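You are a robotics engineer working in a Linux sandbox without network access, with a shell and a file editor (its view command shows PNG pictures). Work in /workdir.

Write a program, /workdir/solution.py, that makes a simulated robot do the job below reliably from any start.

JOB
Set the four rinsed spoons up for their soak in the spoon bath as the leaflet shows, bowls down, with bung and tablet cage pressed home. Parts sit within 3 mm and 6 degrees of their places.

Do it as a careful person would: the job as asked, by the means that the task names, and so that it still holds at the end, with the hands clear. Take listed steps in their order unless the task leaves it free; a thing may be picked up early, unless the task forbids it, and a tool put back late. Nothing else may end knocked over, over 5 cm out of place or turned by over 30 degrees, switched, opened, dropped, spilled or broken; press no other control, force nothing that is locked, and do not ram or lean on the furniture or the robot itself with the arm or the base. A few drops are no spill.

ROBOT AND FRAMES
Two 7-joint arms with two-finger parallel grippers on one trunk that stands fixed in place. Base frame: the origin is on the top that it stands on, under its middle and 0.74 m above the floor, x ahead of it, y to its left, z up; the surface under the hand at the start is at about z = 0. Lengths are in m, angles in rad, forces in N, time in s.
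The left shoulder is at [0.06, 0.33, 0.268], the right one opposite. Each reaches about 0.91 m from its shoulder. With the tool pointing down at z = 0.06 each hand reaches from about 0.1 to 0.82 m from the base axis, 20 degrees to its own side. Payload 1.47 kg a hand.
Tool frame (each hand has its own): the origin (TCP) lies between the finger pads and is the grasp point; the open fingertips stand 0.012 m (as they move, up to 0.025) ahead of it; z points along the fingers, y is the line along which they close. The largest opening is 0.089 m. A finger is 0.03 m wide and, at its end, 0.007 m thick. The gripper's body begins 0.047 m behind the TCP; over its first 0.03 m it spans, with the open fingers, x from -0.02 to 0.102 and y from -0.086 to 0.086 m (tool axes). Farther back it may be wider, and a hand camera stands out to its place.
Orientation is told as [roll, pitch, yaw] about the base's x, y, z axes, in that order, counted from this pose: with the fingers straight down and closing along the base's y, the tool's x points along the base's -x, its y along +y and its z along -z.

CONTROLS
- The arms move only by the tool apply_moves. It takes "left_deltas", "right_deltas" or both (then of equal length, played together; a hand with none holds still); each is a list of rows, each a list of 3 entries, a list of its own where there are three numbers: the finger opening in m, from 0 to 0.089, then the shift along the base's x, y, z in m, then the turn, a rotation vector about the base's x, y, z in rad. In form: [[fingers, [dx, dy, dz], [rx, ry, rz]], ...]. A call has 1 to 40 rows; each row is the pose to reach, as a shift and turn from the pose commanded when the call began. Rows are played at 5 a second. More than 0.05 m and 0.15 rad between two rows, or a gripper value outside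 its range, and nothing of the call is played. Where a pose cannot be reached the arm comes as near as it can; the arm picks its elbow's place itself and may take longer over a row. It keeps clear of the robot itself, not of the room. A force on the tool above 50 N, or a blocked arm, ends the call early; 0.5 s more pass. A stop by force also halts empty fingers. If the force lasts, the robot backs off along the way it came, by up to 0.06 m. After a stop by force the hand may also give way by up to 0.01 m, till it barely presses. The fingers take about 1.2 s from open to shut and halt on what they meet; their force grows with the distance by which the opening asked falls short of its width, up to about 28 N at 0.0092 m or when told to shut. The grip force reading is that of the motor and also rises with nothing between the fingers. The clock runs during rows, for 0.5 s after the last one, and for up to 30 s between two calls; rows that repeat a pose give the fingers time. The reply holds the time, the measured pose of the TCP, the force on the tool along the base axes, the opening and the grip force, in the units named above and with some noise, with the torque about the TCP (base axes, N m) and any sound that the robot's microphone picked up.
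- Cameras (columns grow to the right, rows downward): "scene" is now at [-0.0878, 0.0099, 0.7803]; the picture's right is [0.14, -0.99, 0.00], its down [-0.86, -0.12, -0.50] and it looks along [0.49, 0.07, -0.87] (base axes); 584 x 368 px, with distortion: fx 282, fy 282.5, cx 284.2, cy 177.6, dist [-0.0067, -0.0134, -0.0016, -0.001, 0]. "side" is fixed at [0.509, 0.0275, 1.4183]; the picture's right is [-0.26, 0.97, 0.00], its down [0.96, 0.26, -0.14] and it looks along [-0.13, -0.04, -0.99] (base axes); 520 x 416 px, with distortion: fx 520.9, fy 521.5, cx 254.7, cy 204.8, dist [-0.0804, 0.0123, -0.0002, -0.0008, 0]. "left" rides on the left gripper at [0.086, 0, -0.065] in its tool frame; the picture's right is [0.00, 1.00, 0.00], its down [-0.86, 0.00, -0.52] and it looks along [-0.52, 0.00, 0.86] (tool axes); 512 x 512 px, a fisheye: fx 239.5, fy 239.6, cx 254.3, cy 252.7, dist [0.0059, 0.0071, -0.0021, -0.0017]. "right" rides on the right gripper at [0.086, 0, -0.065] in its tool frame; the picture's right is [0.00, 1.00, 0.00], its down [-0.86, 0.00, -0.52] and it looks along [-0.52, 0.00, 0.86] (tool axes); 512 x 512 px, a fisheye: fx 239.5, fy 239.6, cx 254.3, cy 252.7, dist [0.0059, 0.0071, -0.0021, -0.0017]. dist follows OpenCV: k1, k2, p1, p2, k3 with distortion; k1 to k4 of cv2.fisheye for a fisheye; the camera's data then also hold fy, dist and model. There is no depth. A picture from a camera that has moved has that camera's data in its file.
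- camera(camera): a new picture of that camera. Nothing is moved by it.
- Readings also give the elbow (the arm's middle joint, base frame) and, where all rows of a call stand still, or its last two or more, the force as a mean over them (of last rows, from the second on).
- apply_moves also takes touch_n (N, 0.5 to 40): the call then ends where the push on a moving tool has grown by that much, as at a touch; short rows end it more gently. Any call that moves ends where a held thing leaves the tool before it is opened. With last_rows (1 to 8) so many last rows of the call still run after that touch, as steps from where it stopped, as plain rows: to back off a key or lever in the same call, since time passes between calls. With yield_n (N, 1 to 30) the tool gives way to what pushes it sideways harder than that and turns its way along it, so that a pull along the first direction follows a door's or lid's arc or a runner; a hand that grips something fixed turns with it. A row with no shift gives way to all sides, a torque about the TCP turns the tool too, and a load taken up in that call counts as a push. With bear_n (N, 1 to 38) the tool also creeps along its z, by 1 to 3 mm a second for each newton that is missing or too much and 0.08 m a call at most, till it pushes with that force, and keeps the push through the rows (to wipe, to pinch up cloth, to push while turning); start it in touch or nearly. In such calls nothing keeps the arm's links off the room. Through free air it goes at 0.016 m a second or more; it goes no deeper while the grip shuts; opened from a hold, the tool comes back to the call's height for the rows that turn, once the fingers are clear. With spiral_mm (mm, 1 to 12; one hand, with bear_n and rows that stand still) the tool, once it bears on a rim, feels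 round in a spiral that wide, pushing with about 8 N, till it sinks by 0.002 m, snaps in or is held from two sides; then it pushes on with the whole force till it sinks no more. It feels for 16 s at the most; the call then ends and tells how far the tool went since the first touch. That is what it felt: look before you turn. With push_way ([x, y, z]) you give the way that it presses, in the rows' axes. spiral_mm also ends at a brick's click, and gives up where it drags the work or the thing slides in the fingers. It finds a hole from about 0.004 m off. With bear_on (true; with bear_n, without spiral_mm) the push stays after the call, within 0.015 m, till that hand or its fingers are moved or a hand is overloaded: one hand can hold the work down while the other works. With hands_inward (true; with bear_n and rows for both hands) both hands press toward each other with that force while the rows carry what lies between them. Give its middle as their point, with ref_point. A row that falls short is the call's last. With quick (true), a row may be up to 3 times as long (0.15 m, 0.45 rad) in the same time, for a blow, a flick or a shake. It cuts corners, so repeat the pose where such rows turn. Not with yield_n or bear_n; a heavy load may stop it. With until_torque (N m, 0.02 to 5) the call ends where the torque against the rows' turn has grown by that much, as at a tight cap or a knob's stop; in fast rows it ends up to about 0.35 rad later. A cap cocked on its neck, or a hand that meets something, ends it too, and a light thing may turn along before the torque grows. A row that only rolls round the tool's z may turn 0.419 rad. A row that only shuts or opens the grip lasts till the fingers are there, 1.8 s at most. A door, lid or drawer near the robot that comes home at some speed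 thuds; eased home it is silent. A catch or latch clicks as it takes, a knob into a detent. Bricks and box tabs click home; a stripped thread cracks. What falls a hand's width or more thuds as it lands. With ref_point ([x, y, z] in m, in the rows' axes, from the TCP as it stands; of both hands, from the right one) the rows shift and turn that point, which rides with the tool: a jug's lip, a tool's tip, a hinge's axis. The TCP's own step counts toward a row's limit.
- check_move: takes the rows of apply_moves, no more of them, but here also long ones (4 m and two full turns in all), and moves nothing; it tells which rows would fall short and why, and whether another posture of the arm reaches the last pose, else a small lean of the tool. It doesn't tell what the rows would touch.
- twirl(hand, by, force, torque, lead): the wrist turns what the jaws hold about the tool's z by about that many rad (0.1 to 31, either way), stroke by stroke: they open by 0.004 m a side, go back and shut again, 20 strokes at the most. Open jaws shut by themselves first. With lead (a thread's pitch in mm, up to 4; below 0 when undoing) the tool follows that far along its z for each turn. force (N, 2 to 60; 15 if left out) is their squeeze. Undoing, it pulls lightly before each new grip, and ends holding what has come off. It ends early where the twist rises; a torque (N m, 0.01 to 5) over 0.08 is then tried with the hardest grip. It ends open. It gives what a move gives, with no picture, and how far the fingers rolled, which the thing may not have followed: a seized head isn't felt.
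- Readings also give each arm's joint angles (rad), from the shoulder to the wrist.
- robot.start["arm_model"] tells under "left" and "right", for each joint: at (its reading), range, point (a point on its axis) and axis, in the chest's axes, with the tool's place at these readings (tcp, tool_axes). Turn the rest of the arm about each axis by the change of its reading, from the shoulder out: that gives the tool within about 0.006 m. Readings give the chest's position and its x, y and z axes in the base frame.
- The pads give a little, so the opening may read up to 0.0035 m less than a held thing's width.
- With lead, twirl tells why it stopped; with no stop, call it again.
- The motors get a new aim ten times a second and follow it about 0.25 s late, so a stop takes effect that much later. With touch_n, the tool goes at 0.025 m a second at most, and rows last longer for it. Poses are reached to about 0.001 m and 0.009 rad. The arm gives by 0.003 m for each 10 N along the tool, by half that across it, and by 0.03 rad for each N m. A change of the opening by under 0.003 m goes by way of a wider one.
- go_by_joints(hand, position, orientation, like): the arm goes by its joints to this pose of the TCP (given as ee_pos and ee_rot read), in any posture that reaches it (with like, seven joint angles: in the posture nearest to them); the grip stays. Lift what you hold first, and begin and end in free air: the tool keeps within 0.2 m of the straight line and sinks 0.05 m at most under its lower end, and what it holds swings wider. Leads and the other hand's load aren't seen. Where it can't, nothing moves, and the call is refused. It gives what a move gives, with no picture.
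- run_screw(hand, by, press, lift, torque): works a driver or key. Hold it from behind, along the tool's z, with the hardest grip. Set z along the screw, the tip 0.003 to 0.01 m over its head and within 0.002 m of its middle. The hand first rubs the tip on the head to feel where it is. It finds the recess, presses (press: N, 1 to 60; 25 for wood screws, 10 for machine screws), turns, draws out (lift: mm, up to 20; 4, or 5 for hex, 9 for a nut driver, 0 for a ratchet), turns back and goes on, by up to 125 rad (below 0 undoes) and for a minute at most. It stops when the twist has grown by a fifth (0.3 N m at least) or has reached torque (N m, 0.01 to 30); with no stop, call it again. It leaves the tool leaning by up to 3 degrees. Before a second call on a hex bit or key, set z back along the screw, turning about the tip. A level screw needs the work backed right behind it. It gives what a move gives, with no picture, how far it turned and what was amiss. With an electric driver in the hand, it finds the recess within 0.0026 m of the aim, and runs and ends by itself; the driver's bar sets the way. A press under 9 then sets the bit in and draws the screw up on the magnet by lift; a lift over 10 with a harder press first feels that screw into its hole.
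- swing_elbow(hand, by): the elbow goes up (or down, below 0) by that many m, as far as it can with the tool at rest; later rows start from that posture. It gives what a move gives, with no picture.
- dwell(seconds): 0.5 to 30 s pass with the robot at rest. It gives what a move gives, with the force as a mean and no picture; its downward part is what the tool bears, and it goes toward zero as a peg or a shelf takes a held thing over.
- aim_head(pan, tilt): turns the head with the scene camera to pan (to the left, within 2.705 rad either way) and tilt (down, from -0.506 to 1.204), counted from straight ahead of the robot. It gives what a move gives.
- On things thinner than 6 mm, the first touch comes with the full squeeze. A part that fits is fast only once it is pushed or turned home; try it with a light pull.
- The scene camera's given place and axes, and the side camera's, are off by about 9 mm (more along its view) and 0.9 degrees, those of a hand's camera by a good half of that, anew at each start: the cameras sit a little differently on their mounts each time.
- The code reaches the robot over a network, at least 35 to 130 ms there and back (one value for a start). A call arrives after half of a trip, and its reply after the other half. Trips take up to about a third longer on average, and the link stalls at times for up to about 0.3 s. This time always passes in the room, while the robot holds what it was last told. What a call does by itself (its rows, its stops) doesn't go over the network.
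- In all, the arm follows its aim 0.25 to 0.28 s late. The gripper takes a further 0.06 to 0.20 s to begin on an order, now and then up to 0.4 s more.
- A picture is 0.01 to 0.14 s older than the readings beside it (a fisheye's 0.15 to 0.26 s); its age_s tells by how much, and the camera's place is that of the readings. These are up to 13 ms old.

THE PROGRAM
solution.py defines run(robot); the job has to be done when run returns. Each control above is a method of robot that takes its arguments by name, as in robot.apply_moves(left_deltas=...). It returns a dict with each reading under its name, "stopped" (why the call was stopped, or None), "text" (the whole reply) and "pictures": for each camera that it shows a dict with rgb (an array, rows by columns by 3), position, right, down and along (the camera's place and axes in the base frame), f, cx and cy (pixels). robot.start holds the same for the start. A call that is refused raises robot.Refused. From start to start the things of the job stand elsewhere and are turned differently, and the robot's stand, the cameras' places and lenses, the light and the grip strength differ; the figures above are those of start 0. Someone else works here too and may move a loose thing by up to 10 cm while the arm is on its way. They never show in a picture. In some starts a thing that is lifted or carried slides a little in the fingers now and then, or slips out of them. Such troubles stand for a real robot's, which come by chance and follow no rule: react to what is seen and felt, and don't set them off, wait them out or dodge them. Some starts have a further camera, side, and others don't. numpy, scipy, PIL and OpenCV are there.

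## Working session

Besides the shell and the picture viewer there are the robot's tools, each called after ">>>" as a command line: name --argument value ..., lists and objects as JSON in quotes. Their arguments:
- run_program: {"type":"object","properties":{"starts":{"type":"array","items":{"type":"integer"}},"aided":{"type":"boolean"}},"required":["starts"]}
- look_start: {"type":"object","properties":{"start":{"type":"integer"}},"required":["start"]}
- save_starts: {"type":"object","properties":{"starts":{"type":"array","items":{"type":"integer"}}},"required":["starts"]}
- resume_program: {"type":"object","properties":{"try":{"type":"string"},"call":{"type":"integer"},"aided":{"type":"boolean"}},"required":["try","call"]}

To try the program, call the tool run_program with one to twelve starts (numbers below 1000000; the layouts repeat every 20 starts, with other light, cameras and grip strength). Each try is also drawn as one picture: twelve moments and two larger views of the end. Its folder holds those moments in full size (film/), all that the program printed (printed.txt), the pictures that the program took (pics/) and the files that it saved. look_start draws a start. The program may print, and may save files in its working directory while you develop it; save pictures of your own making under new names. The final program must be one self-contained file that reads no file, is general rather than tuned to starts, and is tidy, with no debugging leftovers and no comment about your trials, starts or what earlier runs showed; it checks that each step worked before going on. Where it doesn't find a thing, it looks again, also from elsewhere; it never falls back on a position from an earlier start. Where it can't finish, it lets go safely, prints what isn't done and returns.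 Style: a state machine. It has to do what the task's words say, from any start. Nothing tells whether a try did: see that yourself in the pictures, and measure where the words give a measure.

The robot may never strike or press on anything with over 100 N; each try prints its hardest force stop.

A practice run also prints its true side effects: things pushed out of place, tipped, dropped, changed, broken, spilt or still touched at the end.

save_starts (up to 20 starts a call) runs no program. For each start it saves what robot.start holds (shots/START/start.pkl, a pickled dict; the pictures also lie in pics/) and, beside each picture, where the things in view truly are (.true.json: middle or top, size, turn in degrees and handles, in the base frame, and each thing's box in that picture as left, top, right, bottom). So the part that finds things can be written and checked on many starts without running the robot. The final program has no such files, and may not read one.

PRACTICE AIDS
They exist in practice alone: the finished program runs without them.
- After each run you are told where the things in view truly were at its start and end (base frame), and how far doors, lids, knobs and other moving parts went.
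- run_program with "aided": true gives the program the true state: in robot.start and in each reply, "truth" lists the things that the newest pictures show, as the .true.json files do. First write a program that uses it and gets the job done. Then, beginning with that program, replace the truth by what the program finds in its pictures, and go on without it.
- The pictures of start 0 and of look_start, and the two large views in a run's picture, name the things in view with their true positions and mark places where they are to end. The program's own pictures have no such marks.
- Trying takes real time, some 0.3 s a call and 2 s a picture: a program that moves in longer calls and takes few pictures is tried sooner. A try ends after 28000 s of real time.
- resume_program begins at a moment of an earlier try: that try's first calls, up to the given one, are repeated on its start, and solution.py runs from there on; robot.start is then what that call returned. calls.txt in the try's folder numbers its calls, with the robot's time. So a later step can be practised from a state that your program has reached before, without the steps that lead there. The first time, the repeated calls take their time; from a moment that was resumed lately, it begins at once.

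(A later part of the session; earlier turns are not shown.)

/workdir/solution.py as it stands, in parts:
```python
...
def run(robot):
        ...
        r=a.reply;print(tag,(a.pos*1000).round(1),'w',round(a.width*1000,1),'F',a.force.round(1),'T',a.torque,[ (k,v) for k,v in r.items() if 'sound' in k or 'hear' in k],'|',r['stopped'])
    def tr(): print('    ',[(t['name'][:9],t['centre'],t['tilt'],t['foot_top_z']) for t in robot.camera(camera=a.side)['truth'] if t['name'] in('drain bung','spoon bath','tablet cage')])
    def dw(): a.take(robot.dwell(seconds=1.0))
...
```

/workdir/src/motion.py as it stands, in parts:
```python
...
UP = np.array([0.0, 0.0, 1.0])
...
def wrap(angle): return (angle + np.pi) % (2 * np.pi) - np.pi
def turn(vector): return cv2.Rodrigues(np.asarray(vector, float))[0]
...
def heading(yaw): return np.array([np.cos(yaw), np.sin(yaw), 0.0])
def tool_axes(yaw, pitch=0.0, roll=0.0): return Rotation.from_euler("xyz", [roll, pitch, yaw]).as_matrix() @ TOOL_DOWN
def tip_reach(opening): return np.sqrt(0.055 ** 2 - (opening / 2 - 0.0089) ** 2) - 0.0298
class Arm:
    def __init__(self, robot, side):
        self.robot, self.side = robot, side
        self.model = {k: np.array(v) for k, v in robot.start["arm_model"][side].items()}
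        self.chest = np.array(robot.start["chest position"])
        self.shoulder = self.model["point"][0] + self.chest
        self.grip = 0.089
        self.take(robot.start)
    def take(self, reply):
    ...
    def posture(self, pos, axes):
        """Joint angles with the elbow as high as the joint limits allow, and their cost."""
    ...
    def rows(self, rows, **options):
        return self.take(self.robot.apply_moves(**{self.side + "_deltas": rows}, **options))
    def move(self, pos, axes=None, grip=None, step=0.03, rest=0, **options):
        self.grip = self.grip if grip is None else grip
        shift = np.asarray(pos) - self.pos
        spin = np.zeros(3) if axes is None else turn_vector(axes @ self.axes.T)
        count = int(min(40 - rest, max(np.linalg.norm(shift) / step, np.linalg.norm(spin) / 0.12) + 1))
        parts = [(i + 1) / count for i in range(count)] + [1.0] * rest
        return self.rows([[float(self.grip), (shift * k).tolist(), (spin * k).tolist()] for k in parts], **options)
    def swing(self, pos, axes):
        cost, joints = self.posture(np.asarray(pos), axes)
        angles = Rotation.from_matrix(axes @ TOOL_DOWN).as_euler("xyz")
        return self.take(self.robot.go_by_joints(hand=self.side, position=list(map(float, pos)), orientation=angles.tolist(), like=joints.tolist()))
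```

```bash
cd /workdir && cat > src/mech.py <<'E'
import json
CAMERA = np.array([0.086, 0.0, -0.065])
LOG=[]
def truth(robot,name):
    t=[t for t in robot.camera(camera='scene')['truth'] if t['name']==name] or [t for t in robot.start['truth'] if t['name']==name]
    t.sort(key=lambda t:-t['centre'][1]);return t
def log(a,tag):
    r=a.reply
    LOG.append(dict(tag=tag,t=r['time'],pos=a.pos.tolist(),w=a.width,F=a.force.tolist(),stop=r['stopped'],heard=r.get('heard'),text=[l for l in r['text'].split('\n') if not l.startswith(('left','right','chest','head','time'))]))
def settle(a,pos,axes):
    for i in range(2):
        a.move(pos,axes,rest=1)
        if np.linalg.norm(a.pos-pos)<0.0007: break
def park(a):
    s=np.sign(a.shoulder[1]);a.swing([0.30,0.50*s,0.36],tool_axes(s*1.9))
N=[0]
def snap(a,tag):
    a.take(a.robot.dwell(seconds=0.5));r=a.robot.camera(camera=a.side);c=r['pictures'][a.side]
    N[0]+=1;f='v%03d.jpg'%N[0]
    LOG.append(dict(tag=tag,pic=N[0],side=a.side,t=r['time'],pos=a.pos.tolist(),axes=a.axes.tolist(),w=a.width,truth=r['truth'],eye=list(map(float,c['position']))))
    return r['truth']
def look_from(a,eye,rel,pitch,tag):
    bearing=np.arctan2(*(eye-a.shoulder)[1::-1])
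    axes=tool_axes(bearing+rel,pitch);a.swing(eye-axes@CAMERA,axes);snap(a,tag)
def run(robot):
    try: job(robot)
    finally: json.dump(LOG,open('log.json','w'))
def job(robot):
    A={s:Arm(robot,s) for s in ('left','right')}
    for a in A.values(): park(a)
    b=truth(robot,'spoon bath')[0];c=np.array(b['centre'])*[1,1,0]
    for a in A.values():
        s=np.sign(a.shoulder[1])
        for eye,rel,pitch in (([.40,.38*s,.37],2.2,.3),([.30,.2*s,.35],np.pi,.2),([.44,.16*s,.35],1.5,.3),([.27,0,.34],2.2,.3)):
            look_from(a,np.array(eye),rel*s,pitch,'survey')
        bearing=np.arctan2(*(c-a.shoulder)[1::-1])
        for rel,d,h,pitch in ((1.0,.07,.20,0),(2.4,.0,.24,.45),(3.9,.07,.19,0),(5.2,.02,.22,.3)):
            look_from(a,c-d*heading(bearing+rel*s)+h*UP,rel*s,pitch,'calib')
        park(a)
    jobs=[('drain bung',(50.3,9.05),.016,8,15,.040),('sterilising tablet',(-48.3,-16),.023,5.5,11.5,.045),('tablet cage',(-48.3,-16),.037,4,10,.058),
      ('blue comb',(0,33),.005,12,18,.028),('white comb',(0,-67),.005,12,18,.028),
      ('white dosing spoon',(-70.5,12),.0095,21.5,23.5,.028),('brown dosing spoon',(-23.5,12),.0095,21.5,23.5,.028),('brown dosing spoon',(23.5,12),.0095,21.5,23.5,.028),('red dosing spoon',(70.5,12),.0095,21.5,23.5,.028),
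      ('steel weight bar',(0,-17),.0065,14,45,.028)]
    last=None
    for name,(bx,by),w,tip,tip2,op in jobs:
      try:
        b=truth(robot,'spoon bath')[0];bc=np.array(b['centre'])*[1,1,0]
        t=[t for t in truth(robot,name) if np.linalg.norm((np.array(t['centre'])-bc)[:2])>.12][0]
        LOG.append(dict(tag='part',name=name,thing=t))
        c=np.array(t['centre'])*[1,1,0]
        a=A['left' if c[1]>0 else 'right']
        if last not in (None,a): park(last)
        last=a;a.move(a.pos,grip=op)
        eye=c+UP*.36;d=eye-a.shoulder;d[2]=0;r=np.linalg.norm(d);eye+=d/r*(np.clip(r,.33,.5)-r)
        s=np.sign(a.shoulder[1])
        a.move([a.pos[0],a.pos[1],max(a.pos[2],.25)])
        look_from(a,eye,2.4*s,.3,'stereo')
        if 'spoon' not in name or 'white' in name:
          p=a.pos
          for k in ([.05,0,0],[0,-.05*s,0]): a.move(p+k);snap(a,'stereo')
        for attempt in range(2):
          ba=np.radians(b['yaw'])
          c=np.array(t['centre'])*[1,1,0];ya=np.radians(t['yaw'])
          if 'spoon' in name: c=c+.012*heading(ya)
          g=c+UP*(tip/1000+tip_reach(w)+(t['foot_top_z'][0] if 'spoon' not in name else 0))
          d=bc+turn(UP*ba)@np.array([bx,by,0])/1000+UP*(tip2/1000+tip_reach(w))
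          pref=np.arctan2(c[1],c[0]-.3)
          if w>.012: opts=[(y,y2) for y in np.arange(8)*np.pi/4 for y2 in [y,y+1.5]]
          elif 'spoon' in name: opts=[(ya+k,ba+np.pi/2+k) for k in (0,np.pi)]
          else: opts=[(ya+k,ba+j) for k in (0,np.pi) for j in (0,np.pi)]
          y1,y2=min(opts,key=lambda o:a.posture(g,tool_axes(o[0]))[0]+a.posture(d,tool_axes(o[1]))[0]+(1.5*abs(wrap(o[0]-pref)) if w>.012 else 0)+.05*abs(wrap(o[0]-o[1])))
          R1,R2=tool_axes(y1),tool_axes(y2)
          a.swing([g[0],g[1],.25],R1)
          a.move(g+UP*.11,R1,touch_n=None) if 0 else a.move(g+UP*.11,R1);snap(a,'hover')
          a.move(g+UP*.05,R1,rest=1);ts=[u for u in snap(a,'near') if u['name']==name]
          t2=min(ts,key=lambda u:np.linalg.norm(np.subtract(u['centre'],t['centre']))) if ts else t
          if np.linalg.norm(np.subtract(t2['centre'],t['centre']))<.003: break
          LOG.append(dict(tag='moved',was=t,now=t2));t=t2;a.move(g+UP*.2)
        a.move(g+UP*.02,R1)
        a.move(g,R1,step=.004,touch_n=5);log(a,'down')
        settle(a,g,R1);snap(a,'around')
        a.move(a.pos,grip=0.0);a.move(a.pos,rest=1);log(a,'grip');snap(a,'gripped')
        def lost(tag):
            log(a,tag);stop=a.reply['stopped'];snap(a,tag)
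            if a.width<w/2:
                a.take(robot.dwell(seconds=2));snap(a,'lost');print(name,'LOST',tag,a.pos,stop);a.move([a.pos[0],a.pos[1],.25],grip=.05);snap(a,'lost2');return True
        a.move([g[0],g[1],.115],R1,step=.015)
        if lost('lift'): continue
        a.swing([d[0],d[1],.125],R2)
        if lost('swing'): continue
        settle(a,d+UP*(.02 if w>.012 else .05 if 'comb' in name else .035),R2)
        if lost('above'): continue
        a.move(d-UP*.003,R2,step=.002,touch_n=4);log(a,'touch');LOG[-1]['left']=(a.pos-d).tolist()
        if name in('drain bung','tablet cage'):
            a.rows([[0.0,[0,0,0],[0,0,0]]]*8,bear_n=10);log(a,'bear');a.move(a.pos+UP*.003)
        snap(a,'seated')
        a.move(a.pos+UP*.0005,grip=w+.009,rest=3);log(a,'open')
        a.move([a.pos[0],a.pos[1],.12],R2,step=.015);snap(a,'after')
      except Exception as e: print(name,'ERR',repr(e)[:100])
    a.move(a.pos+UP*.07,grip=.089);snap(a,'end')
    park(last)
E
cat src/motion.py src/mech.py > solution.py
```

```text
(no output)
```

>>> run_program --starts '[0,1,2,4,5,6,7,10,13,14,16,17]' --aided true

```text
start 0: the program crashed; ended at 8 s after 6 calls; force stops 0; side effects: none; picture: runs/009_start0/film.png
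truly, at the start (base frame, m): spoon bath middle [0.282, 0.022, 0.026], turned -107.0 degrees; sterilising tablet middle [0.466, -0.031, 0.007], turned -120.0 degrees; blue comb middle [0.334, 0.18, 0.021], turned 0.0 degrees; white comb middle [0.334, 0.225, 0.021], turned 0.0 degrees; steel weight bar middle [0.367, 0.308, 0.019], turned -15.0 degrees; white dosing spoon middle [0.334, -0.207, 0.034], turned 0.0 degrees; brown dosing spoon middle [0.334, -0.317, 0.034], turned 0.0 degrees; brown dosing spoon middle [0.334, -0.152, 0.034], turned 0.0 degrees; red dosing spoon middle [0.334, -0.262, 0.034], turned 0.0 degrees; drain bung middle [0.515, -0.161, 0.008], turned 136.0 degrees; tablet cage middle [0.591, 0.338, 0.009], turned 83.0 degrees; handle board middle [0.449, 0.435, 0.089], turned 0.0 degrees; short divider middle [0.449, 0.475, 0.037], turned 0.0 degrees; short divider middle [0.449, 0.515, 0.037], turned 0.0 degrees; green bottle cap middle [0.286, 0.38, 0.008], turned 90.0 degrees; green bottle cap middle [0.286, 0.45, 0.008], turned 90.0 degrees
truly, at the end (base frame, m): spoon bath middle [0.282, 0.022, 0.026], turned -107.0 degrees; sterilising tablet middle [0.466, -0.031, 0.007], turned -120.0 degrees; blue comb middle [0.334, 0.18, 0.021], turned 0.0 degrees; white comb middle [0.334, 0.225, 0.021], turned 0.0 degrees; steel weight bar middle [0.367, 0.308, 0.019], turned -15.0 degrees; white dosing spoon middle [0.334, -0.207, 0.034], turned 0.0 degrees; brown dosing spoon middle [0.334, -0.317, 0.034], turned 0.0 degrees; brown dosing spoon middle [0.334, -0.152, 0.034], turned 0.0 degrees; red dosing spoon middle [0.334, -0.262, 0.034], turned 0.0 degrees; drain bung middle [0.515, -0.161, 0.008], turned 136.0 degrees; tablet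 cage middle [0.591, 0.338, 0.009], turned 83.0 degrees; handle board middle [0.449, 0.435, 0.089], turned 0.0 degrees; short divider middle [0.449, 0.475, 0.037], turned 0.0 degrees; short divider middle [0.449, 0.515, 0.037], turned 0.0 degrees; green bottle cap middle [0.286, 0.45, 0.008], turned 90.0 degrees; green bottle cap middle [0.286, 0.38, 0.008], turned 90.0 degrees
Traceback (most recent call last):
  File "solution.py", line 101, in run
    try: job(robot)
         ~~~^^^^^^^
  File "solution.py", line 110, in job
    look_from(a,np.array(eye),rel*s,pitch,'survey')
    ~~~~~~~~~^^^^^^^^^^^^^^^^^^^^^^^^^^^^^^^^^^^^^^
  File "solution.py", line 99, in look_from
    axes=tool_axes(bearing+rel,pitch);a.swing(eye-axes@CAMERA,axes);snap(a,tag)
                                                                    ~~~~^^^^^^^
  File "solution.py", line 95, in snap
    LOG.append(dict(tag=tag,pic=N[0],side=a.side,t=r['time'],pos=a.pos.tolist(),axes=a.axes.tolist(),w=a.width,truth=r['truth'],eye=list(map(float,c['position']))))
                                                   ~^^^^^^^^
KeyError: 'time'

start 1: the program crashed; ended at 7 s after 6 calls; force stops 0; side effects: none; picture: runs/009_start1/film.png
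truly, at the start (base frame, m): spoon bath middle [0.221, -0.045, 0.026], turned 9.0 degrees; sterilising tablet middle [0.486, 0.14, 0.007], turned -98.0 degrees; blue comb middle [0.334, 0.13, 0.021], turned 0.0 degrees; white comb middle [0.334, 0.175, 0.021], turned 0.0 degrees; steel weight bar middle [0.31, 0.255, 0.019], turned 4.0 degrees; white dosing spoon middle [0.334, -0.258, 0.034], turned 0.0 degrees; brown dosing spoon middle [0.334, -0.368, 0.034], turned 0.0 degrees; brown dosing spoon middle [0.334, -0.202, 0.034], turned 0.0 degrees; red dosing spoon middle [0.334, -0.313, 0.034], turned 0.0 degrees; drain bung middle [0.465, -0.321, 0.008], turned 30.0 degrees; tablet cage middle [0.486, -0.081, 0.009], turned -166.0 degrees; handle board middle [0.449, 0.385, 0.089], turned 0.0 degrees; spoon soak leaflet middle [0.666, -0.047, 0.133], turned -90.0 degrees; green bottle cap middle [0.286, 0.33, 0.008], turned 90.0 degrees; yellow bottle cap middle [0.214, 0.33, 0.008], turned 90.0 degrees
truly, at the end (base frame, m): spoon bath middle [0.221, -0.045, 0.026], turned 9.0 degrees; sterilising tablet middle [0.486, 0.14, 0.007], turned -98.0 degrees; blue comb middle [0.334, 0.13, 0.021], turned 0.0 degrees; white comb middle [0.334, 0.175, 0.021], turned 0.0 degrees; steel weight bar middle [0.31, 0.255, 0.019], turned 4.0 degrees; white dosing spoon middle [0.334, -0.258, 0.034], turned 0.0 degrees; brown dosing spoon middle [0.334, -0.368, 0.034], turned 0.0 degrees; brown dosing spoon middle [0.334, -0.202, 0.034], turned 0.0 degrees; red dosing spoon middle [0.334, -0.313, 0.034], turned 0.0 degrees; drain bung middle [0.465, -0.321, 0.008], turned 30.0 degrees; tablet cage middle [0.486, -0.081, 0.009], turned -166.0 degrees; handle board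 middle [0.449, 0.385, 0.089], turned 0.0 degrees; short divider middle [0.449, 0.425, 0.037], turned 0.0 degrees; short divider middle [0.449, 0.465, 0.037], turned 0.0 degrees; green bottle cap middle [0.286, 0.4, 0.008], turned 90.0 degrees; yellow bottle cap middle [0.286, 0.47, 0.008], turned 90.0 degrees
truly, parts that move: red gift box left lid wing turns from 90 (shut) to 0 (open) degrees: 0 at the start, 0 to 0 on the way, 0 at the end
Traceback (most recent call last):
  File "solution.py", line 101, in run
    try: job(robot)
         ~~~^^^^^^^
  File "solution.py", line 110, in job
    look_from(a,np.array(eye),rel*s,pitch,'survey')
    ~~~~~~~~~^^^^^^^^^^^^^^^^^^^^^^^^^^^^^^^^^^^^^^
  File "solution.py", line 99, in look_from
    axes=tool_axes(bearing+rel,pitch);a.swing(eye-axes@CAMERA,axes);snap(a,tag)
                                                                    ~~~~^^^^^^^
  File "solution.py", line 95, in snap
    LOG.append(dict(tag=tag,pic=N[0],side=a.side,t=r['time'],pos=a.pos.tolist(),axes=a.axes.tolist(),w=a.width,truth=r['truth'],eye=list(map(float,c['position']))))
                                                   ~^^^^^^^^
KeyError: 'time'

start 2: the program crashed; ended at 11 s after 6 calls; force stops 0; side effects: none; picture: runs/009_start2/film.png
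truly, at the start (base frame, m): spoon bath middle [0.233, 0.065, 0.026], turned 94.0 degrees; sterilising tablet middle [0.47, 0.386, 0.007], turned -79.0 degrees; blue comb middle [0.361, 0.206, 0.017], turned 4.0 degrees; white comb middle [0.334, 0.275, 0.021], turned 0.0 degrees; steel weight bar middle [0.334, 0.32, 0.023], turned 0.0 degrees; white dosing spoon middle [0.334, -0.158, 0.034], turned 0.0 degrees; brown dosing spoon middle [0.334, -0.268, 0.034], turned 0.0 degrees; brown dosing spoon middle [0.334, -0.102, 0.034], turned 0.0 degrees; red dosing spoon middle [0.334, -0.213, 0.034], turned 0.0 degrees; drain bung middle [0.489, -0.08, 0.008], turned 4.0 degrees; tablet cage middle [0.368, 0.422, 0.009], turned 168.0 degrees; handle board middle [0.449, 0.485, 0.089], turned 0.0 degrees; short divider middle [0.449, 0.525, 0.037], turned 0.0 degrees; green bottle cap middle [0.286, 0.43, 0.008], turned 90.0 degrees; short divider middle [0.449, 0.565, 0.037], turned 0.0 degrees; green bottle cap middle [0.286, 0.5, 0.008], turned 90.0 degrees
truly, at the end (base frame, m): spoon bath middle [0.233, 0.065, 0.026], turned 94.0 degrees; sterilising tablet middle [0.47, 0.386, 0.007], turned -79.0 degrees; blue comb middle [0.361, 0.206, 0.017], turned 4.0 degrees; white comb middle [0.334, 0.275, 0.021], turned 0.0 degrees; steel weight bar middle [0.334, 0.32, 0.023], turned 0.0 degrees; white dosing spoon middle [0.334, -0.158, 0.034], turned 0.0 degrees; brown dosing spoon middle [0.334, -0.268, 0.034], turned 0.0 degrees; brown dosing spoon middle [0.334, -0.102, 0.034], turned 0.0 degrees; red dosing spoon middle [0.334, -0.213, 0.034], turned 0.0 degrees; drain bung middle [0.489, -0.08, 0.008], turned 4.0 degrees; tablet cage middle [0.368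, 0.422, 0.009], turned 168.0 degrees; handle board middle [0.449, 0.485, 0.089], turned 0.0 degrees; green bottle cap middle [0.286, 0.43, 0.008], turned 90.0 degrees; short divider middle [0.449, 0.525, 0.037], turned 0.0 degrees; green bottle cap middle [0.286, 0.5, 0.008], turned 90.0 degrees; short divider middle [0.449, 0.565, 0.037], turned 0.0 degrees
Traceback (most recent call last):
  File "solution.py", line 101, in run
    try: job(robot)
         ~~~^^^^^^^
  File "solution.py", line 110, in job
    look_from(a,np.array(eye),rel*s,pitch,'survey')
    ~~~~~~~~~^^^^^^^^^^^^^^^^^^^^^^^^^^^^^^^^^^^^^^
  File "solution.py", line 99, in look_from
    axes=tool_axes(bearing+rel,pitch);a.swing(eye-axes@CAMERA,axes);snap(a,tag)
                                                                    ~~~~^^^^^^^
  File "solution.py", line 95, in snap
    LOG.append(dict(tag=tag,pic=N[0],side=a.side,t=r['time'],pos=a.pos.tolist(),axes=a.axes.tolist(),w=a.width,truth=r['truth'],eye=list(map(float,c['position']))))
                                                   ~^^^^^^^^
KeyError: 'time'

start 4: the program crashed; ended at 8 s after 6 calls; force stops 0; side effects: none; picture: runs/009_start4/film.png
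truly, at the start (base frame, m): spoon bath middle [0.208, 0.02, 0.026], turned 17.0 degrees; sterilising tablet middle [0.321, 0.395, 0.007], turned 143.0 degrees; blue comb middle [0.284, 0.18, 0.021], turned 0.0 degrees; white comb middle [0.284, 0.225, 0.021], turned 0.0 degrees; steel weight bar middle [0.284, 0.27, 0.023], turned 0.0 degrees; white dosing spoon middle [0.284, -0.207, 0.034], turned 0.0 degrees; brown dosing spoon middle [0.284, -0.317, 0.034], turned 0.0 degrees; brown dosing spoon middle [0.284, -0.152, 0.034], turned 0.0 degrees; red dosing spoon middle [0.284, -0.262, 0.034], turned 0.0 degrees; drain bung middle [0.488, -0.209, 0.008], turned 79.0 degrees; tablet cage middle [0.384, 0.091, 0.009], turned -88.0 degrees; spoon soak leaflet middle [0.606, 0.036, 0.133], turned -90.0 degrees; handle board middle [0.399, 0.435, 0.089], turned 0.0 degrees; green bottle cap middle [0.236, 0.38, 0.008], turned 90.0 degrees
truly, at the end (base frame, m): spoon bath middle [0.208, 0.02, 0.026], turned 17.0 degrees; sterilising tablet middle [0.321, 0.395, 0.007], turned 143.0 degrees; blue comb middle [0.284, 0.18, 0.021], turned 0.0 degrees; white comb middle [0.284, 0.225, 0.021], turned 0.0 degrees; steel weight bar middle [0.284, 0.27, 0.023], turned 0.0 degrees; white dosing spoon middle [0.284, -0.207, 0.034], turned 0.0 degrees; brown dosing spoon middle [0.284, -0.317, 0.034], turned 0.0 degrees; brown dosing spoon middle [0.284, -0.152, 0.034], turned 0.0 degrees; red dosing spoon middle [0.284, -0.262, 0.034], turned 0.0 degrees; drain bung middle [0.488, -0.209, 0.008], turned 79.0 degrees; tablet cage middle [0.384, 0.091, 0.009], turned -88.0 degrees; handle board middle [0.399, 0.435, 0.089], turned 0.0 degrees; short divider middle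 [0.399, 0.475, 0.037], turned 0.0 degrees; short divider middle [0.399, 0.515, 0.037], turned 0.0 degrees; green bottle cap middle [0.236, 0.45, 0.008], turned 90.0 degrees; green bottle cap middle [0.236, 0.38, 0.008], turned 90.0 degrees
Traceback (most recent call last):
  File "solution.py", line 101, in run
    try: job(robot)
         ~~~^^^^^^^
  File "solution.py", line 110, in job
    look_from(a,np.array(eye),rel*s,pitch,'survey')
    ~~~~~~~~~^^^^^^^^^^^^^^^^^^^^^^^^^^^^^^^^^^^^^^
  File "solution.py", line 99, in look_from
    axes=tool_axes(bearing+rel,pitch);a.swing(eye-axes@CAMERA,axes);snap(a,tag)
                                                                    ~~~~^^^^^^^
  File "solution.py", line 95, in snap
    LOG.append(dict(tag=tag,pic=N[0],side=a.side,t=r['time'],pos=a.pos.tolist(),axes=a.axes.tolist(),w=a.width,truth=r['truth'],eye=list(map(float,c['position']))))
                                                   ~^^^^^^^^
KeyError: 'time'

start 5: the program crashed; ended at 11 s after 6 calls; force stops 0; side effects: none; picture: runs/009_start5/film.png
truly, at the start (base frame, m): spoon bath middle [0.2, 0.051, 0.026], turned -88.0 degrees; sterilising tablet middle [0.343, 0.131, 0.007], turned -109.0 degrees; blue comb middle [0.178, 0.191, 0.017], turned -2.0 degrees; white comb middle [0.234, 0.275, 0.021], turned 0.0 degrees; steel weight bar middle [0.234, 0.32, 0.023], turned 0.0 degrees; white dosing spoon middle [0.234, -0.158, 0.034], turned 0.0 degrees; brown dosing spoon middle [0.234, -0.268, 0.034], turned 0.0 degrees; brown dosing spoon middle [0.234, -0.102, 0.034], turned 0.0 degrees; red dosing spoon middle [0.234, -0.213, 0.034], turned 0.0 degrees; drain bung middle [0.36, 0.032, 0.008], turned 145.0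 degrees; tablet cage middle [0.311, 0.412, 0.009], turned -111.0 degrees; spoon soak leaflet middle [0.57, 0.001, 0.133], turned -88.0 degrees; handle board middle [0.349, 0.485, 0.089], turned 0.0 degrees; short divider middle [0.349, 0.525, 0.037], turned 0.0 degrees; short divider middle [0.349, 0.565, 0.037], turned 0.0 degrees; green bottle cap middle [0.186, 0.43, 0.008], turned 90.0 degrees
truly, at the end (base frame, m): spoon bath middle [0.2, 0.051, 0.026], turned -88.0 degrees; sterilising tablet middle [0.343, 0.131, 0.007], turned -109.0 degrees; blue comb middle [0.178, 0.191, 0.017], turned -2.0 degrees; white comb middle [0.234, 0.275, 0.021], turned 0.0 degrees; steel weight bar middle [0.234, 0.32, 0.023], turned 0.0 degrees; white dosing spoon middle [0.234, -0.158, 0.034], turned 0.0 degrees; brown dosing spoon middle [0.234, -0.268, 0.034], turned 0.0 degrees; brown dosing spoon middle [0.234, -0.102, 0.034], turned 0.0 degrees; red dosing spoon middle [0.234, -0.213, 0.034], turned 0.0 degrees; drain bung middle [0.36, 0.032, 0.008], turned 145.0 degrees; tablet cage middle [0.311, 0.412, 0.009], turned -111.0 degrees; handle board middle [0.349, 0.485, 0.089], turned 0.0 degrees; short divider middle [0.349, 0.525, 0.037], turned 0.0 degrees; short divider middle [0.349, 0.565, 0.037], turned 0.0 degrees; green bottle cap middle [0.186, 0.43, 0.008], turned 90.0 degrees; gift box leaflet middle [0.463, -0.54, 0.133], turned -90.0 degrees
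truly, parts that move: red gift box lid flap turns from 90 (shut) to 0 (open) degrees: 0 at the start, 0 to 0 on the way, 0 at the end
Traceback (most recent call last):
  File "solution.py", line 101, in run
    try: job(robot)
         ~~~^^^^^^^
  File "solution.py", line 110, in job
    look_from(a,np.array(eye),rel*s,pitch,'survey')
    ~~~~~~~~~^^^^^^^^^^^^^^^^^^^^^^^^^^^^^^^^^^^^^^
  File "solution.py", line 99, in look_from
    axes=tool_axes(bearing+rel,pitch);a.swing(eye-axes@CAMERA,axes);snap(a,tag)
                                                                    ~~~~^^^^^^^
  File "solution.py", line 95, in snap
    LOG.append(dict(tag=tag,pic=N[0],side=a.side,t=r['time'],pos=a.pos.tolist(),axes=a.axes.tolist(),w=a.width,truth=r['truth'],eye=list(map(float,c['position']))))
                                                   ~^^^^^^^^
KeyError: 'time'

start 6: the program crashed; ended at 8 s after 6 calls; force stops 0; side effects: none; picture: runs/009_start6/film.png
truly, at the start (base frame, m): spoon bath middle [0.218, 0.032, 0.026], turned 104.0 degrees; sterilising tablet middle [0.411, -0.053, 0.007], turned -41.0 degrees; blue comb middle [0.284, 0.18, 0.021], turned 0.0 degrees; white comb middle [0.284, 0.225, 0.021], turned 0.0 degrees; steel weight bar middle [0.285, 0.318, 0.019], turned 13.0 degrees; white dosing spoon middle [0.284, -0.207, 0.034], turned 0.0 degrees; brown dosing spoon middle [0.284, -0.317, 0.034], turned 0.0 degrees; brown dosing spoon middle [0.284, -0.152, 0.034], turned 0.0 degrees; red dosing spoon middle [0.284, -0.262, 0.034], turned 0.0 degrees; drain bung middle [0.466, -0.337, 0.008], turned -68.0 degrees; tablet cage middle [0.479, 0.32, 0.009], turned -35.0 degrees; spoon soak leaflet middle [0.606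, -0.094, 0.133], turned -92.0 degrees; handle board middle [0.399, 0.435, 0.089], turned 0.0 degrees; short divider middle [0.399, 0.475, 0.037], turned 0.0 degrees; green bottle cap middle [0.236, 0.38, 0.008], turned 90.0 degrees; short divider middle [0.399, 0.515, 0.037], turned 0.0 degrees
truly, at the end (base frame, m): spoon bath middle [0.218, 0.032, 0.026], turned 104.0 degrees; sterilising tablet middle [0.411, -0.053, 0.007], turned -41.0 degrees; blue comb middle [0.284, 0.18, 0.021], turned 0.0 degrees; white comb middle [0.284, 0.225, 0.021], turned 0.0 degrees; steel weight bar middle [0.285, 0.318, 0.019], turned 13.0 degrees; white dosing spoon middle [0.284, -0.207, 0.034], turned 0.0 degrees; brown dosing spoon middle [0.284, -0.317, 0.034], turned 0.0 degrees; brown dosing spoon middle [0.284, -0.152, 0.034], turned 0.0 degrees; red dosing spoon middle [0.284, -0.262, 0.034], turned 0.0 degrees; drain bung middle [0.466, -0.337, 0.008], turned -68.0 degrees; tablet cage middle [0.479, 0.32, 0.009], turned -35.0 degrees; handle board middle [0.399, 0.435, 0.089], turned 0.0 degrees; short divider middle [0.399, 0.475, 0.037], turned 0.0 degrees; short divider middle [0.399, 0.515, 0.037], turned 0.0 degrees; green bottle cap middle [0.236, 0.45, 0.008], turned 90.0 degrees; green bottle cap middle [0.236, 0.38, 0.008], turned 90.0 degrees
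Traceback (most recent call last):
  File "solution.py", line 101, in run
    try: job(robot)
         ~~~^^^^^^^
  File "solution.py", line 110, in job
    look_from(a,np.array(eye),rel*s,pitch,'survey')
    ~~~~~~~~~^^^^^^^^^^^^^^^^^^^^^^^^^^^^^^^^^^^^^^
  File "solution.py", line 99, in look_from
    axes=tool_axes(bearing+rel,pitch);a.swing(eye-axes@CAMERA,axes);snap(a,tag)
                                                                    ~~~~^^^^^^^
  File "solution.py", line 95, in snap
    LOG.append(dict(tag=tag,pic=N[0],side=a.side,t=r['time'],pos=a.pos.tolist(),axes=a.axes.tolist(),w=a.width,truth=r['truth'],eye=list(map(float,c['position']))))
                                                   ~^^^^^^^^
KeyError: 'time'

start 7: the program crashed; ended at 8 s after 6 calls; force stops 0; side effects: none; picture: runs/009_start7/film.png
truly, at the start (base frame, m): spoon bath middle [0.24, 0.034, 0.026], turned -83.0 degrees; sterilising tablet middle [0.466, 0.342, 0.007], turned -44.0 degrees; blue comb middle [0.284, 0.18, 0.021], turned 0.0 degrees; white comb middle [0.284, 0.225, 0.021], turned 0.0 degrees; steel weight bar middle [0.284, 0.27, 0.023], turned 0.0 degrees; white dosing spoon middle [0.284, -0.208, 0.034], turned 0.0 degrees; brown dosing spoon middle [0.284, -0.318, 0.034], turned 0.0 degrees; brown dosing spoon middle [0.284, -0.152, 0.034], turned 0.0 degrees; red dosing spoon middle [0.284, -0.263, 0.034], turned 0.0 degrees; drain bung middle [0.412, -0.216, 0.008], turned 30.0 degrees; tablet cage middle [0.137, 0.207, 0.009], turned -55.0 degrees; spoon soak leaflet middle [0.601, -0.052, 0.133], turned -88.0 degrees; handle board middle [0.399, 0.435, 0.089], turned 0.0 degrees; green bottle cap middle [0.236, 0.38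, 0.008], turned 90.0 degrees; yellow bottle cap middle [0.164, 0.38, 0.008], turned 90.0 degrees; short divider middle [0.399, 0.475, 0.037], turned 0.0 degrees
truly, at the end (base frame, m): spoon bath middle [0.24, 0.034, 0.026], turned -83.0 degrees; sterilising tablet middle [0.466, 0.342, 0.007], turned -44.0 degrees; blue comb middle [0.284, 0.18, 0.021], turned 0.0 degrees; white comb middle [0.284, 0.225, 0.021], turned 0.0 degrees; steel weight bar middle [0.284, 0.27, 0.023], turned 0.0 degrees; white dosing spoon middle [0.284, -0.208, 0.034], turned 0.0 degrees; brown dosing spoon middle [0.284, -0.318, 0.034], turned 0.0 degrees; brown dosing spoon middle [0.284, -0.152, 0.034], turned 0.0 degrees; red dosing spoon middle [0.284, -0.263, 0.034], turned 0.0 degrees; drain bung middle [0.412, -0.216, 0.008], turned 30.0 degrees; tablet cage middle [0.137, 0.207, 0.009], turned -55.0 degrees; handle board middle [0.399, 0.435, 0.089], turned 0.0 degrees; short divider middle [0.399, 0.475, 0.037], turned 0.0 degrees; short divider middle [0.399, 0.515, 0.037], turned 0.0 degrees; green bottle cap middle [0.236, 0.45, 0.008], turned 90.0 degrees; green bottle cap middle [0.236, 0.38, 0.008], turned 90.0 degrees
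Traceback (most recent call last):
  File "solution.py", line 101, in run
    try: job(robot)
         ~~~^^^^^^^
  File "solution.py", line 110, in job
    look_from(a,np.array(eye),rel*s,pitch,'survey')
    ~~~~~~~~~^^^^^^^^^^^^^^^^^^^^^^^^^^^^^^^^^^^^^^
  File "solution.py", line 99, in look_from
    axes=tool_axes(bearing+rel,pitch);a.swing(eye-axes@CAMERA,axes);snap(a,tag)
                                                                    ~~~~^^^^^^^
  File "solution.py", line 95, in snap
    LOG.append(dict(tag=tag,pic=N[0],side=a.side,t=r['time'],pos=a.pos.tolist(),axes=a.axes.tolist(),w=a.width,truth=r['truth'],eye=list(map(float,c['position']))))
                                                   ~^^^^^^^^
KeyError: 'time'

start 10: the program crashed; ended at 8 s after 6 calls; force stops 0; side effects: none; picture: runs/009_start10/film.png
truly, at the start (base frame, m): spoon bath middle [0.304, 0.014, 0.026], turned 86.0 degrees; sterilising tablet middle [0.098, 0.247, 0.007], turned -16.0 degrees; blue comb middle [0.284, 0.18, 0.021], turned 0.0 degrees; white comb middle [0.284, 0.225, 0.021], turned 0.0 degrees; steel weight bar middle [0.284, 0.27, 0.023], turned 0.0 degrees; white dosing spoon middle [0.284, -0.207, 0.034], turned 0.0 degrees; brown dosing spoon middle [0.284, -0.317, 0.034], turned 0.0 degrees; brown dosing spoon middle [0.284, -0.152, 0.034], turned 0.0 degrees; red dosing spoon middle [0.284, -0.262, 0.034], turned 0.0 degrees; drain bung middle [0.486, -0.283, 0.008], turned 88.0 degrees; tablet cage middle [0.457, 0.338, 0.009], turned 115.0 degrees; handle board middle [0.399, 0.435, 0.089], turned 0.0 degrees; short divider middle [0.399, 0.475, 0.037], turned 0.0 degrees; spoon soak leaflet middle [0.619, -0.011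, 0.133], turned -87.0 degrees; green bottle cap middle [0.236, 0.38, 0.008], turned 90.0 degrees; short divider middle [0.399, 0.515, 0.037], turned 0.0 degrees
truly, at the end (base frame, m): spoon bath middle [0.304, 0.014, 0.026], turned 86.0 degrees; sterilising tablet middle [0.098, 0.247, 0.007], turned -16.0 degrees; blue comb middle [0.284, 0.18, 0.021], turned 0.0 degrees; white comb middle [0.284, 0.225, 0.021], turned 0.0 degrees; steel weight bar middle [0.284, 0.27, 0.023], turned 0.0 degrees; white dosing spoon middle [0.284, -0.207, 0.034], turned 0.0 degrees; brown dosing spoon middle [0.284, -0.317, 0.034], turned 0.0 degrees; brown dosing spoon middle [0.284, -0.152, 0.034], turned 0.0 degrees; red dosing spoon middle [0.284, -0.262, 0.034], turned 0.0 degrees; drain bung middle [0.486, -0.283, 0.008], turned 88.0 degrees; tablet cage middle [0.457, 0.338, 0.009], turned 115.0 degrees; handle board middle [0.399, 0.435, 0.089], turned 0.0 degrees; short divider middle [0.399, 0.475, 0.037], turned 0.0 degrees; short divider middle [0.399, 0.515, 0.037], turned 0.0 degrees; green bottle cap middle [0.236, 0.45, 0.008], turned 90.0 degrees; green bottle cap middle [0.236, 0.38, 0.008], turned 90.0 degrees
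Traceback (most recent call last):
  File "solution.py", line 101, in run
    try: job(robot)
         ~~~^^^^^^^
  File "solution.py", line 110, in job
    look_from(a,np.array(eye),rel*s,pitch,'survey')
    ~~~~~~~~~^^^^^^^^^^^^^^^^^^^^^^^^^^^^^^^^^^^^^^
  File "solution.py", line 99, in look_from
    axes=tool_axes(bearing+rel,pitch);a.swing(eye-axes@CAMERA,axes);snap(a,tag)
                                                                    ~~~~^^^^^^^
  File "solution.py", line 95, in snap
    LOG.append(dict(tag=tag,pic=N[0],side=a.side,t=r['time'],pos=a.pos.tolist(),axes=a.axes.tolist(),w=a.width,truth=r['truth'],eye=list(map(float,c['position']))))
                                                   ~^^^^^^^^
KeyError: 'time'

start 13: the program crashed; ended at 8 s after 6 calls; force stops 0; side effects: none; picture: runs/009_start13/film.png
truly, at the start (base frame, m): spoon bath middle [0.283, 0.012, 0.026], turned -88.0 degrees; sterilising tablet middle [0.46, 0.022, 0.007], turned -177.0 degrees; blue comb middle [0.364, 0.149, 0.017], turned 4.0 degrees; white comb middle [0.284, 0.225, 0.021], turned 0.0 degrees; steel weight bar middle [0.284, 0.27, 0.023], turned 0.0 degrees; white dosing spoon middle [0.284, -0.207, 0.034], turned 0.0 degrees; brown dosing spoon middle [0.284, -0.317, 0.034], turned 0.0 degrees; brown dosing spoon middle [0.284, -0.152, 0.034], turned 0.0 degrees; red dosing spoon middle [0.284, -0.262, 0.034], turned 0.0 degrees; drain bung middle [0.478, -0.229, 0.008], turned -97.0 degrees; tablet cage middle [0.461, 0.078, 0.009], turned 91.0 degrees; spoon soak leaflet middle [0.612, 0.124, 0.133], turned -87.0 degrees; handle board middle [0.399, 0.435, 0.089], turned 0.0 degrees; green bottle cap middle [0.236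, 0.38, 0.008], turned 90.0 degrees; short divider middle [0.399, 0.475, 0.037], turned 0.0 degrees; yellow bottle cap middle [0.164, 0.38, 0.008], turned 90.0 degrees
truly, at the end (base frame, m): spoon bath middle [0.283, 0.012, 0.026], turned -88.0 degrees; sterilising tablet middle [0.46, 0.022, 0.007], turned -177.0 degrees; blue comb middle [0.364, 0.149, 0.017], turned 4.0 degrees; white comb middle [0.284, 0.225, 0.021], turned 0.0 degrees; steel weight bar middle [0.284, 0.27, 0.023], turned 0.0 degrees; white dosing spoon middle [0.284, -0.207, 0.034], turned 0.0 degrees; brown dosing spoon middle [0.284, -0.317, 0.034], turned 0.0 degrees; brown dosing spoon middle [0.284, -0.152, 0.034], turned 0.0 degrees; red dosing spoon middle [0.284, -0.262, 0.034], turned 0.0 degrees; drain bung middle [0.478, -0.229, 0.008], turned -97.0 degrees; tablet cage middle [0.461, 0.078, 0.009], turned 91.0 degrees; handle board middle [0.399, 0.435, 0.089], turned 0.0 degrees; short divider middle [0.399, 0.475, 0.037], turned 0.0 degrees; short divider middle [0.399, 0.515, 0.037], turned 0.0 degrees; green bottle cap middle [0.236, 0.45, 0.008], turned 90.0 degrees; green bottle cap middle [0.236, 0.38, 0.008], turned 90.0 degrees
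Traceback (most recent call last):
  File "solution.py", line 101, in run
    try: job(robot)
         ~~~^^^^^^^
  File "solution.py", line 110, in job
    look_from(a,np.array(eye),rel*s,pitch,'survey')
    ~~~~~~~~~^^^^^^^^^^^^^^^^^^^^^^^^^^^^^^^^^^^^^^
  File "solution.py", line 99, in look_from
    axes=tool_axes(bearing+rel,pitch);a.swing(eye-axes@CAMERA,axes);snap(a,tag)
                                                                    ~~~~^^^^^^^
  File "solution.py", line 95, in snap
    LOG.append(dict(tag=tag,pic=N[0],side=a.side,t=r['time'],pos=a.pos.tolist(),axes=a.axes.tolist(),w=a.width,truth=r['truth'],eye=list(map(float,c['position']))))
                                                   ~^^^^^^^^
KeyError: 'time'

start 14: the program crashed; ended at 10 s after 6 calls; force stops 0; side effects: none; picture: runs/009_start14/film.png
truly, at the start (base frame, m): spoon bath middle [0.344, 0.046, 0.026], turned -92.0 degrees; sterilising tablet middle [0.339, 0.197, 0.007], turned -179.0 degrees; blue comb middle [0.284, 0.23, 0.021], turned 0.0 degrees; white comb middle [0.284, 0.275, 0.021], turned 0.0 degrees; steel weight bar middle [0.247, 0.365, 0.019], turned 6.0 degrees; white dosing spoon middle [0.284, -0.157, 0.034], turned 0.0 degrees; brown dosing spoon middle [0.284, -0.267, 0.034], turned 0.0 degrees; brown dosing spoon middle [0.284, -0.102, 0.034], turned 0.0 degrees; red dosing spoon middle [0.284, -0.212, 0.034], turned 0.0 degrees; drain bung middle [0.476, -0.146, 0.008], turned 3.0 degrees; tablet cage middle [0.397, 0.361, 0.009], turned -56.0 degrees; wooden bottle carrier middle [0.304, 0.72, 0.031], turned -90.0 degrees; short divider middle [0.399, 0.565, 0.037], turned 0.0 degrees; yellow bottle cap middle [0.236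, 0.57, 0.008], turned 90.0 degrees; handle board middle [0.399, 0.485, 0.089], turned 0.0 degrees; short divider middle [0.399, 0.525, 0.037], turned 0.0 degrees
truly, at the end (base frame, m): spoon bath middle [0.344, 0.046, 0.026], turned -92.0 degrees; sterilising tablet middle [0.339, 0.197, 0.007], turned -179.0 degrees; blue comb middle [0.284, 0.23, 0.021], turned 0.0 degrees; white comb middle [0.284, 0.275, 0.021], turned 0.0 degrees; steel weight bar middle [0.247, 0.365, 0.019], turned 6.0 degrees; white dosing spoon middle [0.284, -0.157, 0.034], turned 0.0 degrees; brown dosing spoon middle [0.284, -0.267, 0.034], turned 0.0 degrees; brown dosing spoon middle [0.284, -0.102, 0.034], turned 0.0 degrees; red dosing spoon middle [0.284, -0.212, 0.034], turned 0.0 degrees; drain bung middle [0.476, -0.146, 0.008], turned 3.0 degrees; tablet cage middle [0.397, 0.361, 0.009], turned -56.0 degrees; handle board middle [0.399, 0.485, 0.089], turned 0.0 degrees; short divider middle [0.399, 0.525, 0.037], turned 0.0 degrees; short divider middle [0.399, 0.565, 0.037], turned 0.0 degrees; green bottle cap middle [0.236, 0.43, 0.008], turned 90.0 degrees; green bottle cap middle [0.236, 0.5, 0.008], turned 90.0 degrees
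Traceback (most recent call last):
  File "solution.py", line 101, in run
    try: job(robot)
         ~~~^^^^^^^
  File "solution.py", line 110, in job
    look_from(a,np.array(eye),rel*s,pitch,'survey')
    ~~~~~~~~~^^^^^^^^^^^^^^^^^^^^^^^^^^^^^^^^^^^^^^
  File "solution.py", line 99, in look_from
    axes=tool_axes(bearing+rel,pitch);a.swing(eye-axes@CAMERA,axes);snap(a,tag)
                                                                    ~~~~^^^^^^^
  File "solution.py", line 95, in snap
    LOG.append(dict(tag=tag,pic=N[0],side=a.side,t=r['time'],pos=a.pos.tolist(),axes=a.axes.tolist(),w=a.width,truth=r['truth'],eye=list(map(float,c['position']))))
                                                   ~^^^^^^^^
KeyError: 'time'

start 16: the program crashed; ended at 8 s after 6 calls; force stops 0; side effects: none; picture: runs/009_start16/film.png
truly, at the start (base frame, m): spoon bath middle [0.261, 0.025, 0.026], turned -174.0 degrees; sterilising tablet middle [0.458, 0.056, 0.007], turned 63.0 degrees; blue comb middle [0.294, 0.18, 0.021], turned 0.0 degrees; white comb middle [0.284, 0.225, 0.021], turned 0.0 degrees; steel weight bar middle [0.228, 0.312, 0.019], turned 0.0 degrees; white dosing spoon middle [0.284, -0.207, 0.034], turned 0.0 degrees; brown dosing spoon middle [0.284, -0.317, 0.034], turned 0.0 degrees; brown dosing spoon middle [0.284, -0.152, 0.034], turned 0.0 degrees; red dosing spoon middle [0.284, -0.262, 0.034], turned 0.0 degrees; drain bung middle [0.478, -0.081, 0.008], turned -71.0 degrees; tablet cage middle [0.488, 0.34, 0.009], turned -118.0 degrees; handle board middle [0.399, 0.435, 0.089], turned 0.0 degrees; spoon soak leaflet middle [0.608, -0.022, 0.133], turned -90.0 degrees; short divider middle [0.399,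 0.475, 0.037], turned 0.0 degrees; green bottle cap middle [0.236, 0.38, 0.008], turned 90.0 degrees; short divider middle [0.399, 0.515, 0.037], turned 0.0 degrees
truly, at the end (base frame, m): spoon bath middle [0.261, 0.025, 0.026], turned -174.0 degrees; sterilising tablet middle [0.458, 0.056, 0.007], turned 63.0 degrees; blue comb middle [0.294, 0.18, 0.021], turned 0.0 degrees; white comb middle [0.284, 0.225, 0.021], turned 0.0 degrees; steel weight bar middle [0.228, 0.312, 0.019], turned 0.0 degrees; white dosing spoon middle [0.284, -0.207, 0.034], turned 0.0 degrees; brown dosing spoon middle [0.284, -0.317, 0.034], turned 0.0 degrees; brown dosing spoon middle [0.284, -0.152, 0.034], turned 0.0 degrees; red dosing spoon middle [0.284, -0.262, 0.034], turned 0.0 degrees; drain bung middle [0.478, -0.081, 0.008], turned -71.0 degrees; tablet cage middle [0.488, 0.34, 0.009], turned -118.0 degrees; handle board middle [0.399, 0.435, 0.089], turned 0.0 degrees; short divider middle [0.399, 0.475, 0.037], turned 0.0 degrees; short divider middle [0.399, 0.515, 0.037], turned 0.0 degrees; green bottle cap middle [0.236, 0.45, 0.008], turned 90.0 degrees; green bottle cap middle [0.236, 0.38, 0.008], turned 90.0 degrees
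Traceback (most recent call last):
  File "solution.py", line 101, in run
    try: job(robot)
         ~~~^^^^^^^
  File "solution.py", line 110, in job
    look_from(a,np.array(eye),rel*s,pitch,'survey')
    ~~~~~~~~~^^^^^^^^^^^^^^^^^^^^^^^^^^^^^^^^^^^^^^
  File "solution.py", line 99, in look_from
    axes=tool_axes(bearing+rel,pitch);a.swing(eye-axes@CAMERA,axes);snap(a,tag)
                                                                    ~~~~^^^^^^^
  File "solution.py", line 95, in snap
    LOG.append(dict(tag=tag,pic=N[0],side=a.side,t=r['time'],pos=a.pos.tolist(),axes=a.axes.tolist(),w=a.width,truth=r['truth'],eye=list(map(float,c['position']))))
                                                   ~^^^^^^^^
KeyError: 'time'

start 17: the program crashed; ended at 7 s after 6 calls; force stops 0; side effects: none; picture: runs/009_start17/film.png
truly, at the start (base frame, m): spoon bath middle [0.265, 0.032, 0.026], turned -87.0 degrees; sterilising tablet middle [0.472, -0.097, 0.007], turned 83.0 degrees; blue comb middle [0.284, 0.18, 0.021], turned 0.0 degrees; white comb middle [0.284, 0.225, 0.021], turned 0.0 degrees; steel weight bar middle [0.242, 0.301, 0.019], turned 18.0 degrees; white dosing spoon middle [0.284, -0.208, 0.034], turned 0.0 degrees; brown dosing spoon middle [0.284, -0.318, 0.034], turned 0.0 degrees; brown dosing spoon middle [0.284, -0.152, 0.034], turned 0.0 degrees; red dosing spoon middle [0.284, -0.263, 0.034], turned 0.0 degrees; drain bung middle [0.194, -0.128, 0.008], turned 107.0 degrees; tablet cage middle [0.474, 0.195, 0.009], turned -163.0 degrees; spoon soak leaflet middle [0.624, -0.026, 0.133], turned -91.0 degrees; handle board middle [0.399, 0.435, 0.089], turned 0.0 degrees; short divider middle [0.399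, 0.475, 0.037], turned 0.0 degrees; green bottle cap middle [0.236, 0.38, 0.008], turned 90.0 degrees; short divider middle [0.399, 0.515, 0.037], turned 0.0 degrees
truly, at the end (base frame, m): spoon bath middle [0.265, 0.032, 0.026], turned -87.0 degrees; sterilising tablet middle [0.472, -0.097, 0.007], turned 83.0 degrees; blue comb middle [0.284, 0.18, 0.021], turned 0.0 degrees; white comb middle [0.284, 0.225, 0.021], turned 0.0 degrees; steel weight bar middle [0.242, 0.301, 0.019], turned 18.0 degrees; white dosing spoon middle [0.284, -0.208, 0.034], turned 0.0 degrees; brown dosing spoon middle [0.284, -0.318, 0.034], turned 0.0 degrees; brown dosing spoon middle [0.284, -0.152, 0.034], turned 0.0 degrees; red dosing spoon middle [0.284, -0.263, 0.034], turned 0.0 degrees; drain bung middle [0.194, -0.128, 0.008], turned 107.0 degrees; tablet cage middle [0.474, 0.195, 0.009], turned -163.0 degrees; handle board middle [0.399, 0.435, 0.089], turned 0.0 degrees; short divider middle [0.399, 0.475, 0.037], turned 0.0 degrees; short divider middle [0.399, 0.515, 0.037], turned 0.0 degrees; green bottle cap middle [0.236, 0.45, 0.008], turned 90.0 degrees; green bottle cap middle [0.236, 0.38, 0.008], turned 90.0 degrees
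Traceback (most recent call last):
  File "solution.py", line 101, in run
    try: job(robot)
         ~~~^^^^^^^
  File "solution.py", line 110, in job
    look_from(a,np.array(eye),rel*s,pitch,'survey')
    ~~~~~~~~~^^^^^^^^^^^^^^^^^^^^^^^^^^^^^^^^^^^^^^
  File "solution.py", line 99, in look_from
    axes=tool_axes(bearing+rel,pitch);a.swing(eye-axes@CAMERA,axes);snap(a,tag)
                                                                    ~~~~^^^^^^^
  File "solution.py", line 95, in snap
    LOG.append(dict(tag=tag,pic=N[0],side=a.side,t=r['time'],pos=a.pos.tolist(),axes=a.axes.tolist(),w=a.width,truth=r['truth'],eye=list(map(float,c['position']))))
                                                   ~^^^^^^^^
KeyError: 'time'
```

```bash
cd /workdir && rm -rf runs/009_* && sed -i "s/side=a.side,t=r\['time'\]/side=a.side,t=a.reply['time']/" src/mech.py && cat src/motion.py src/mech.py > solution.py
```

```text
(no output)
```

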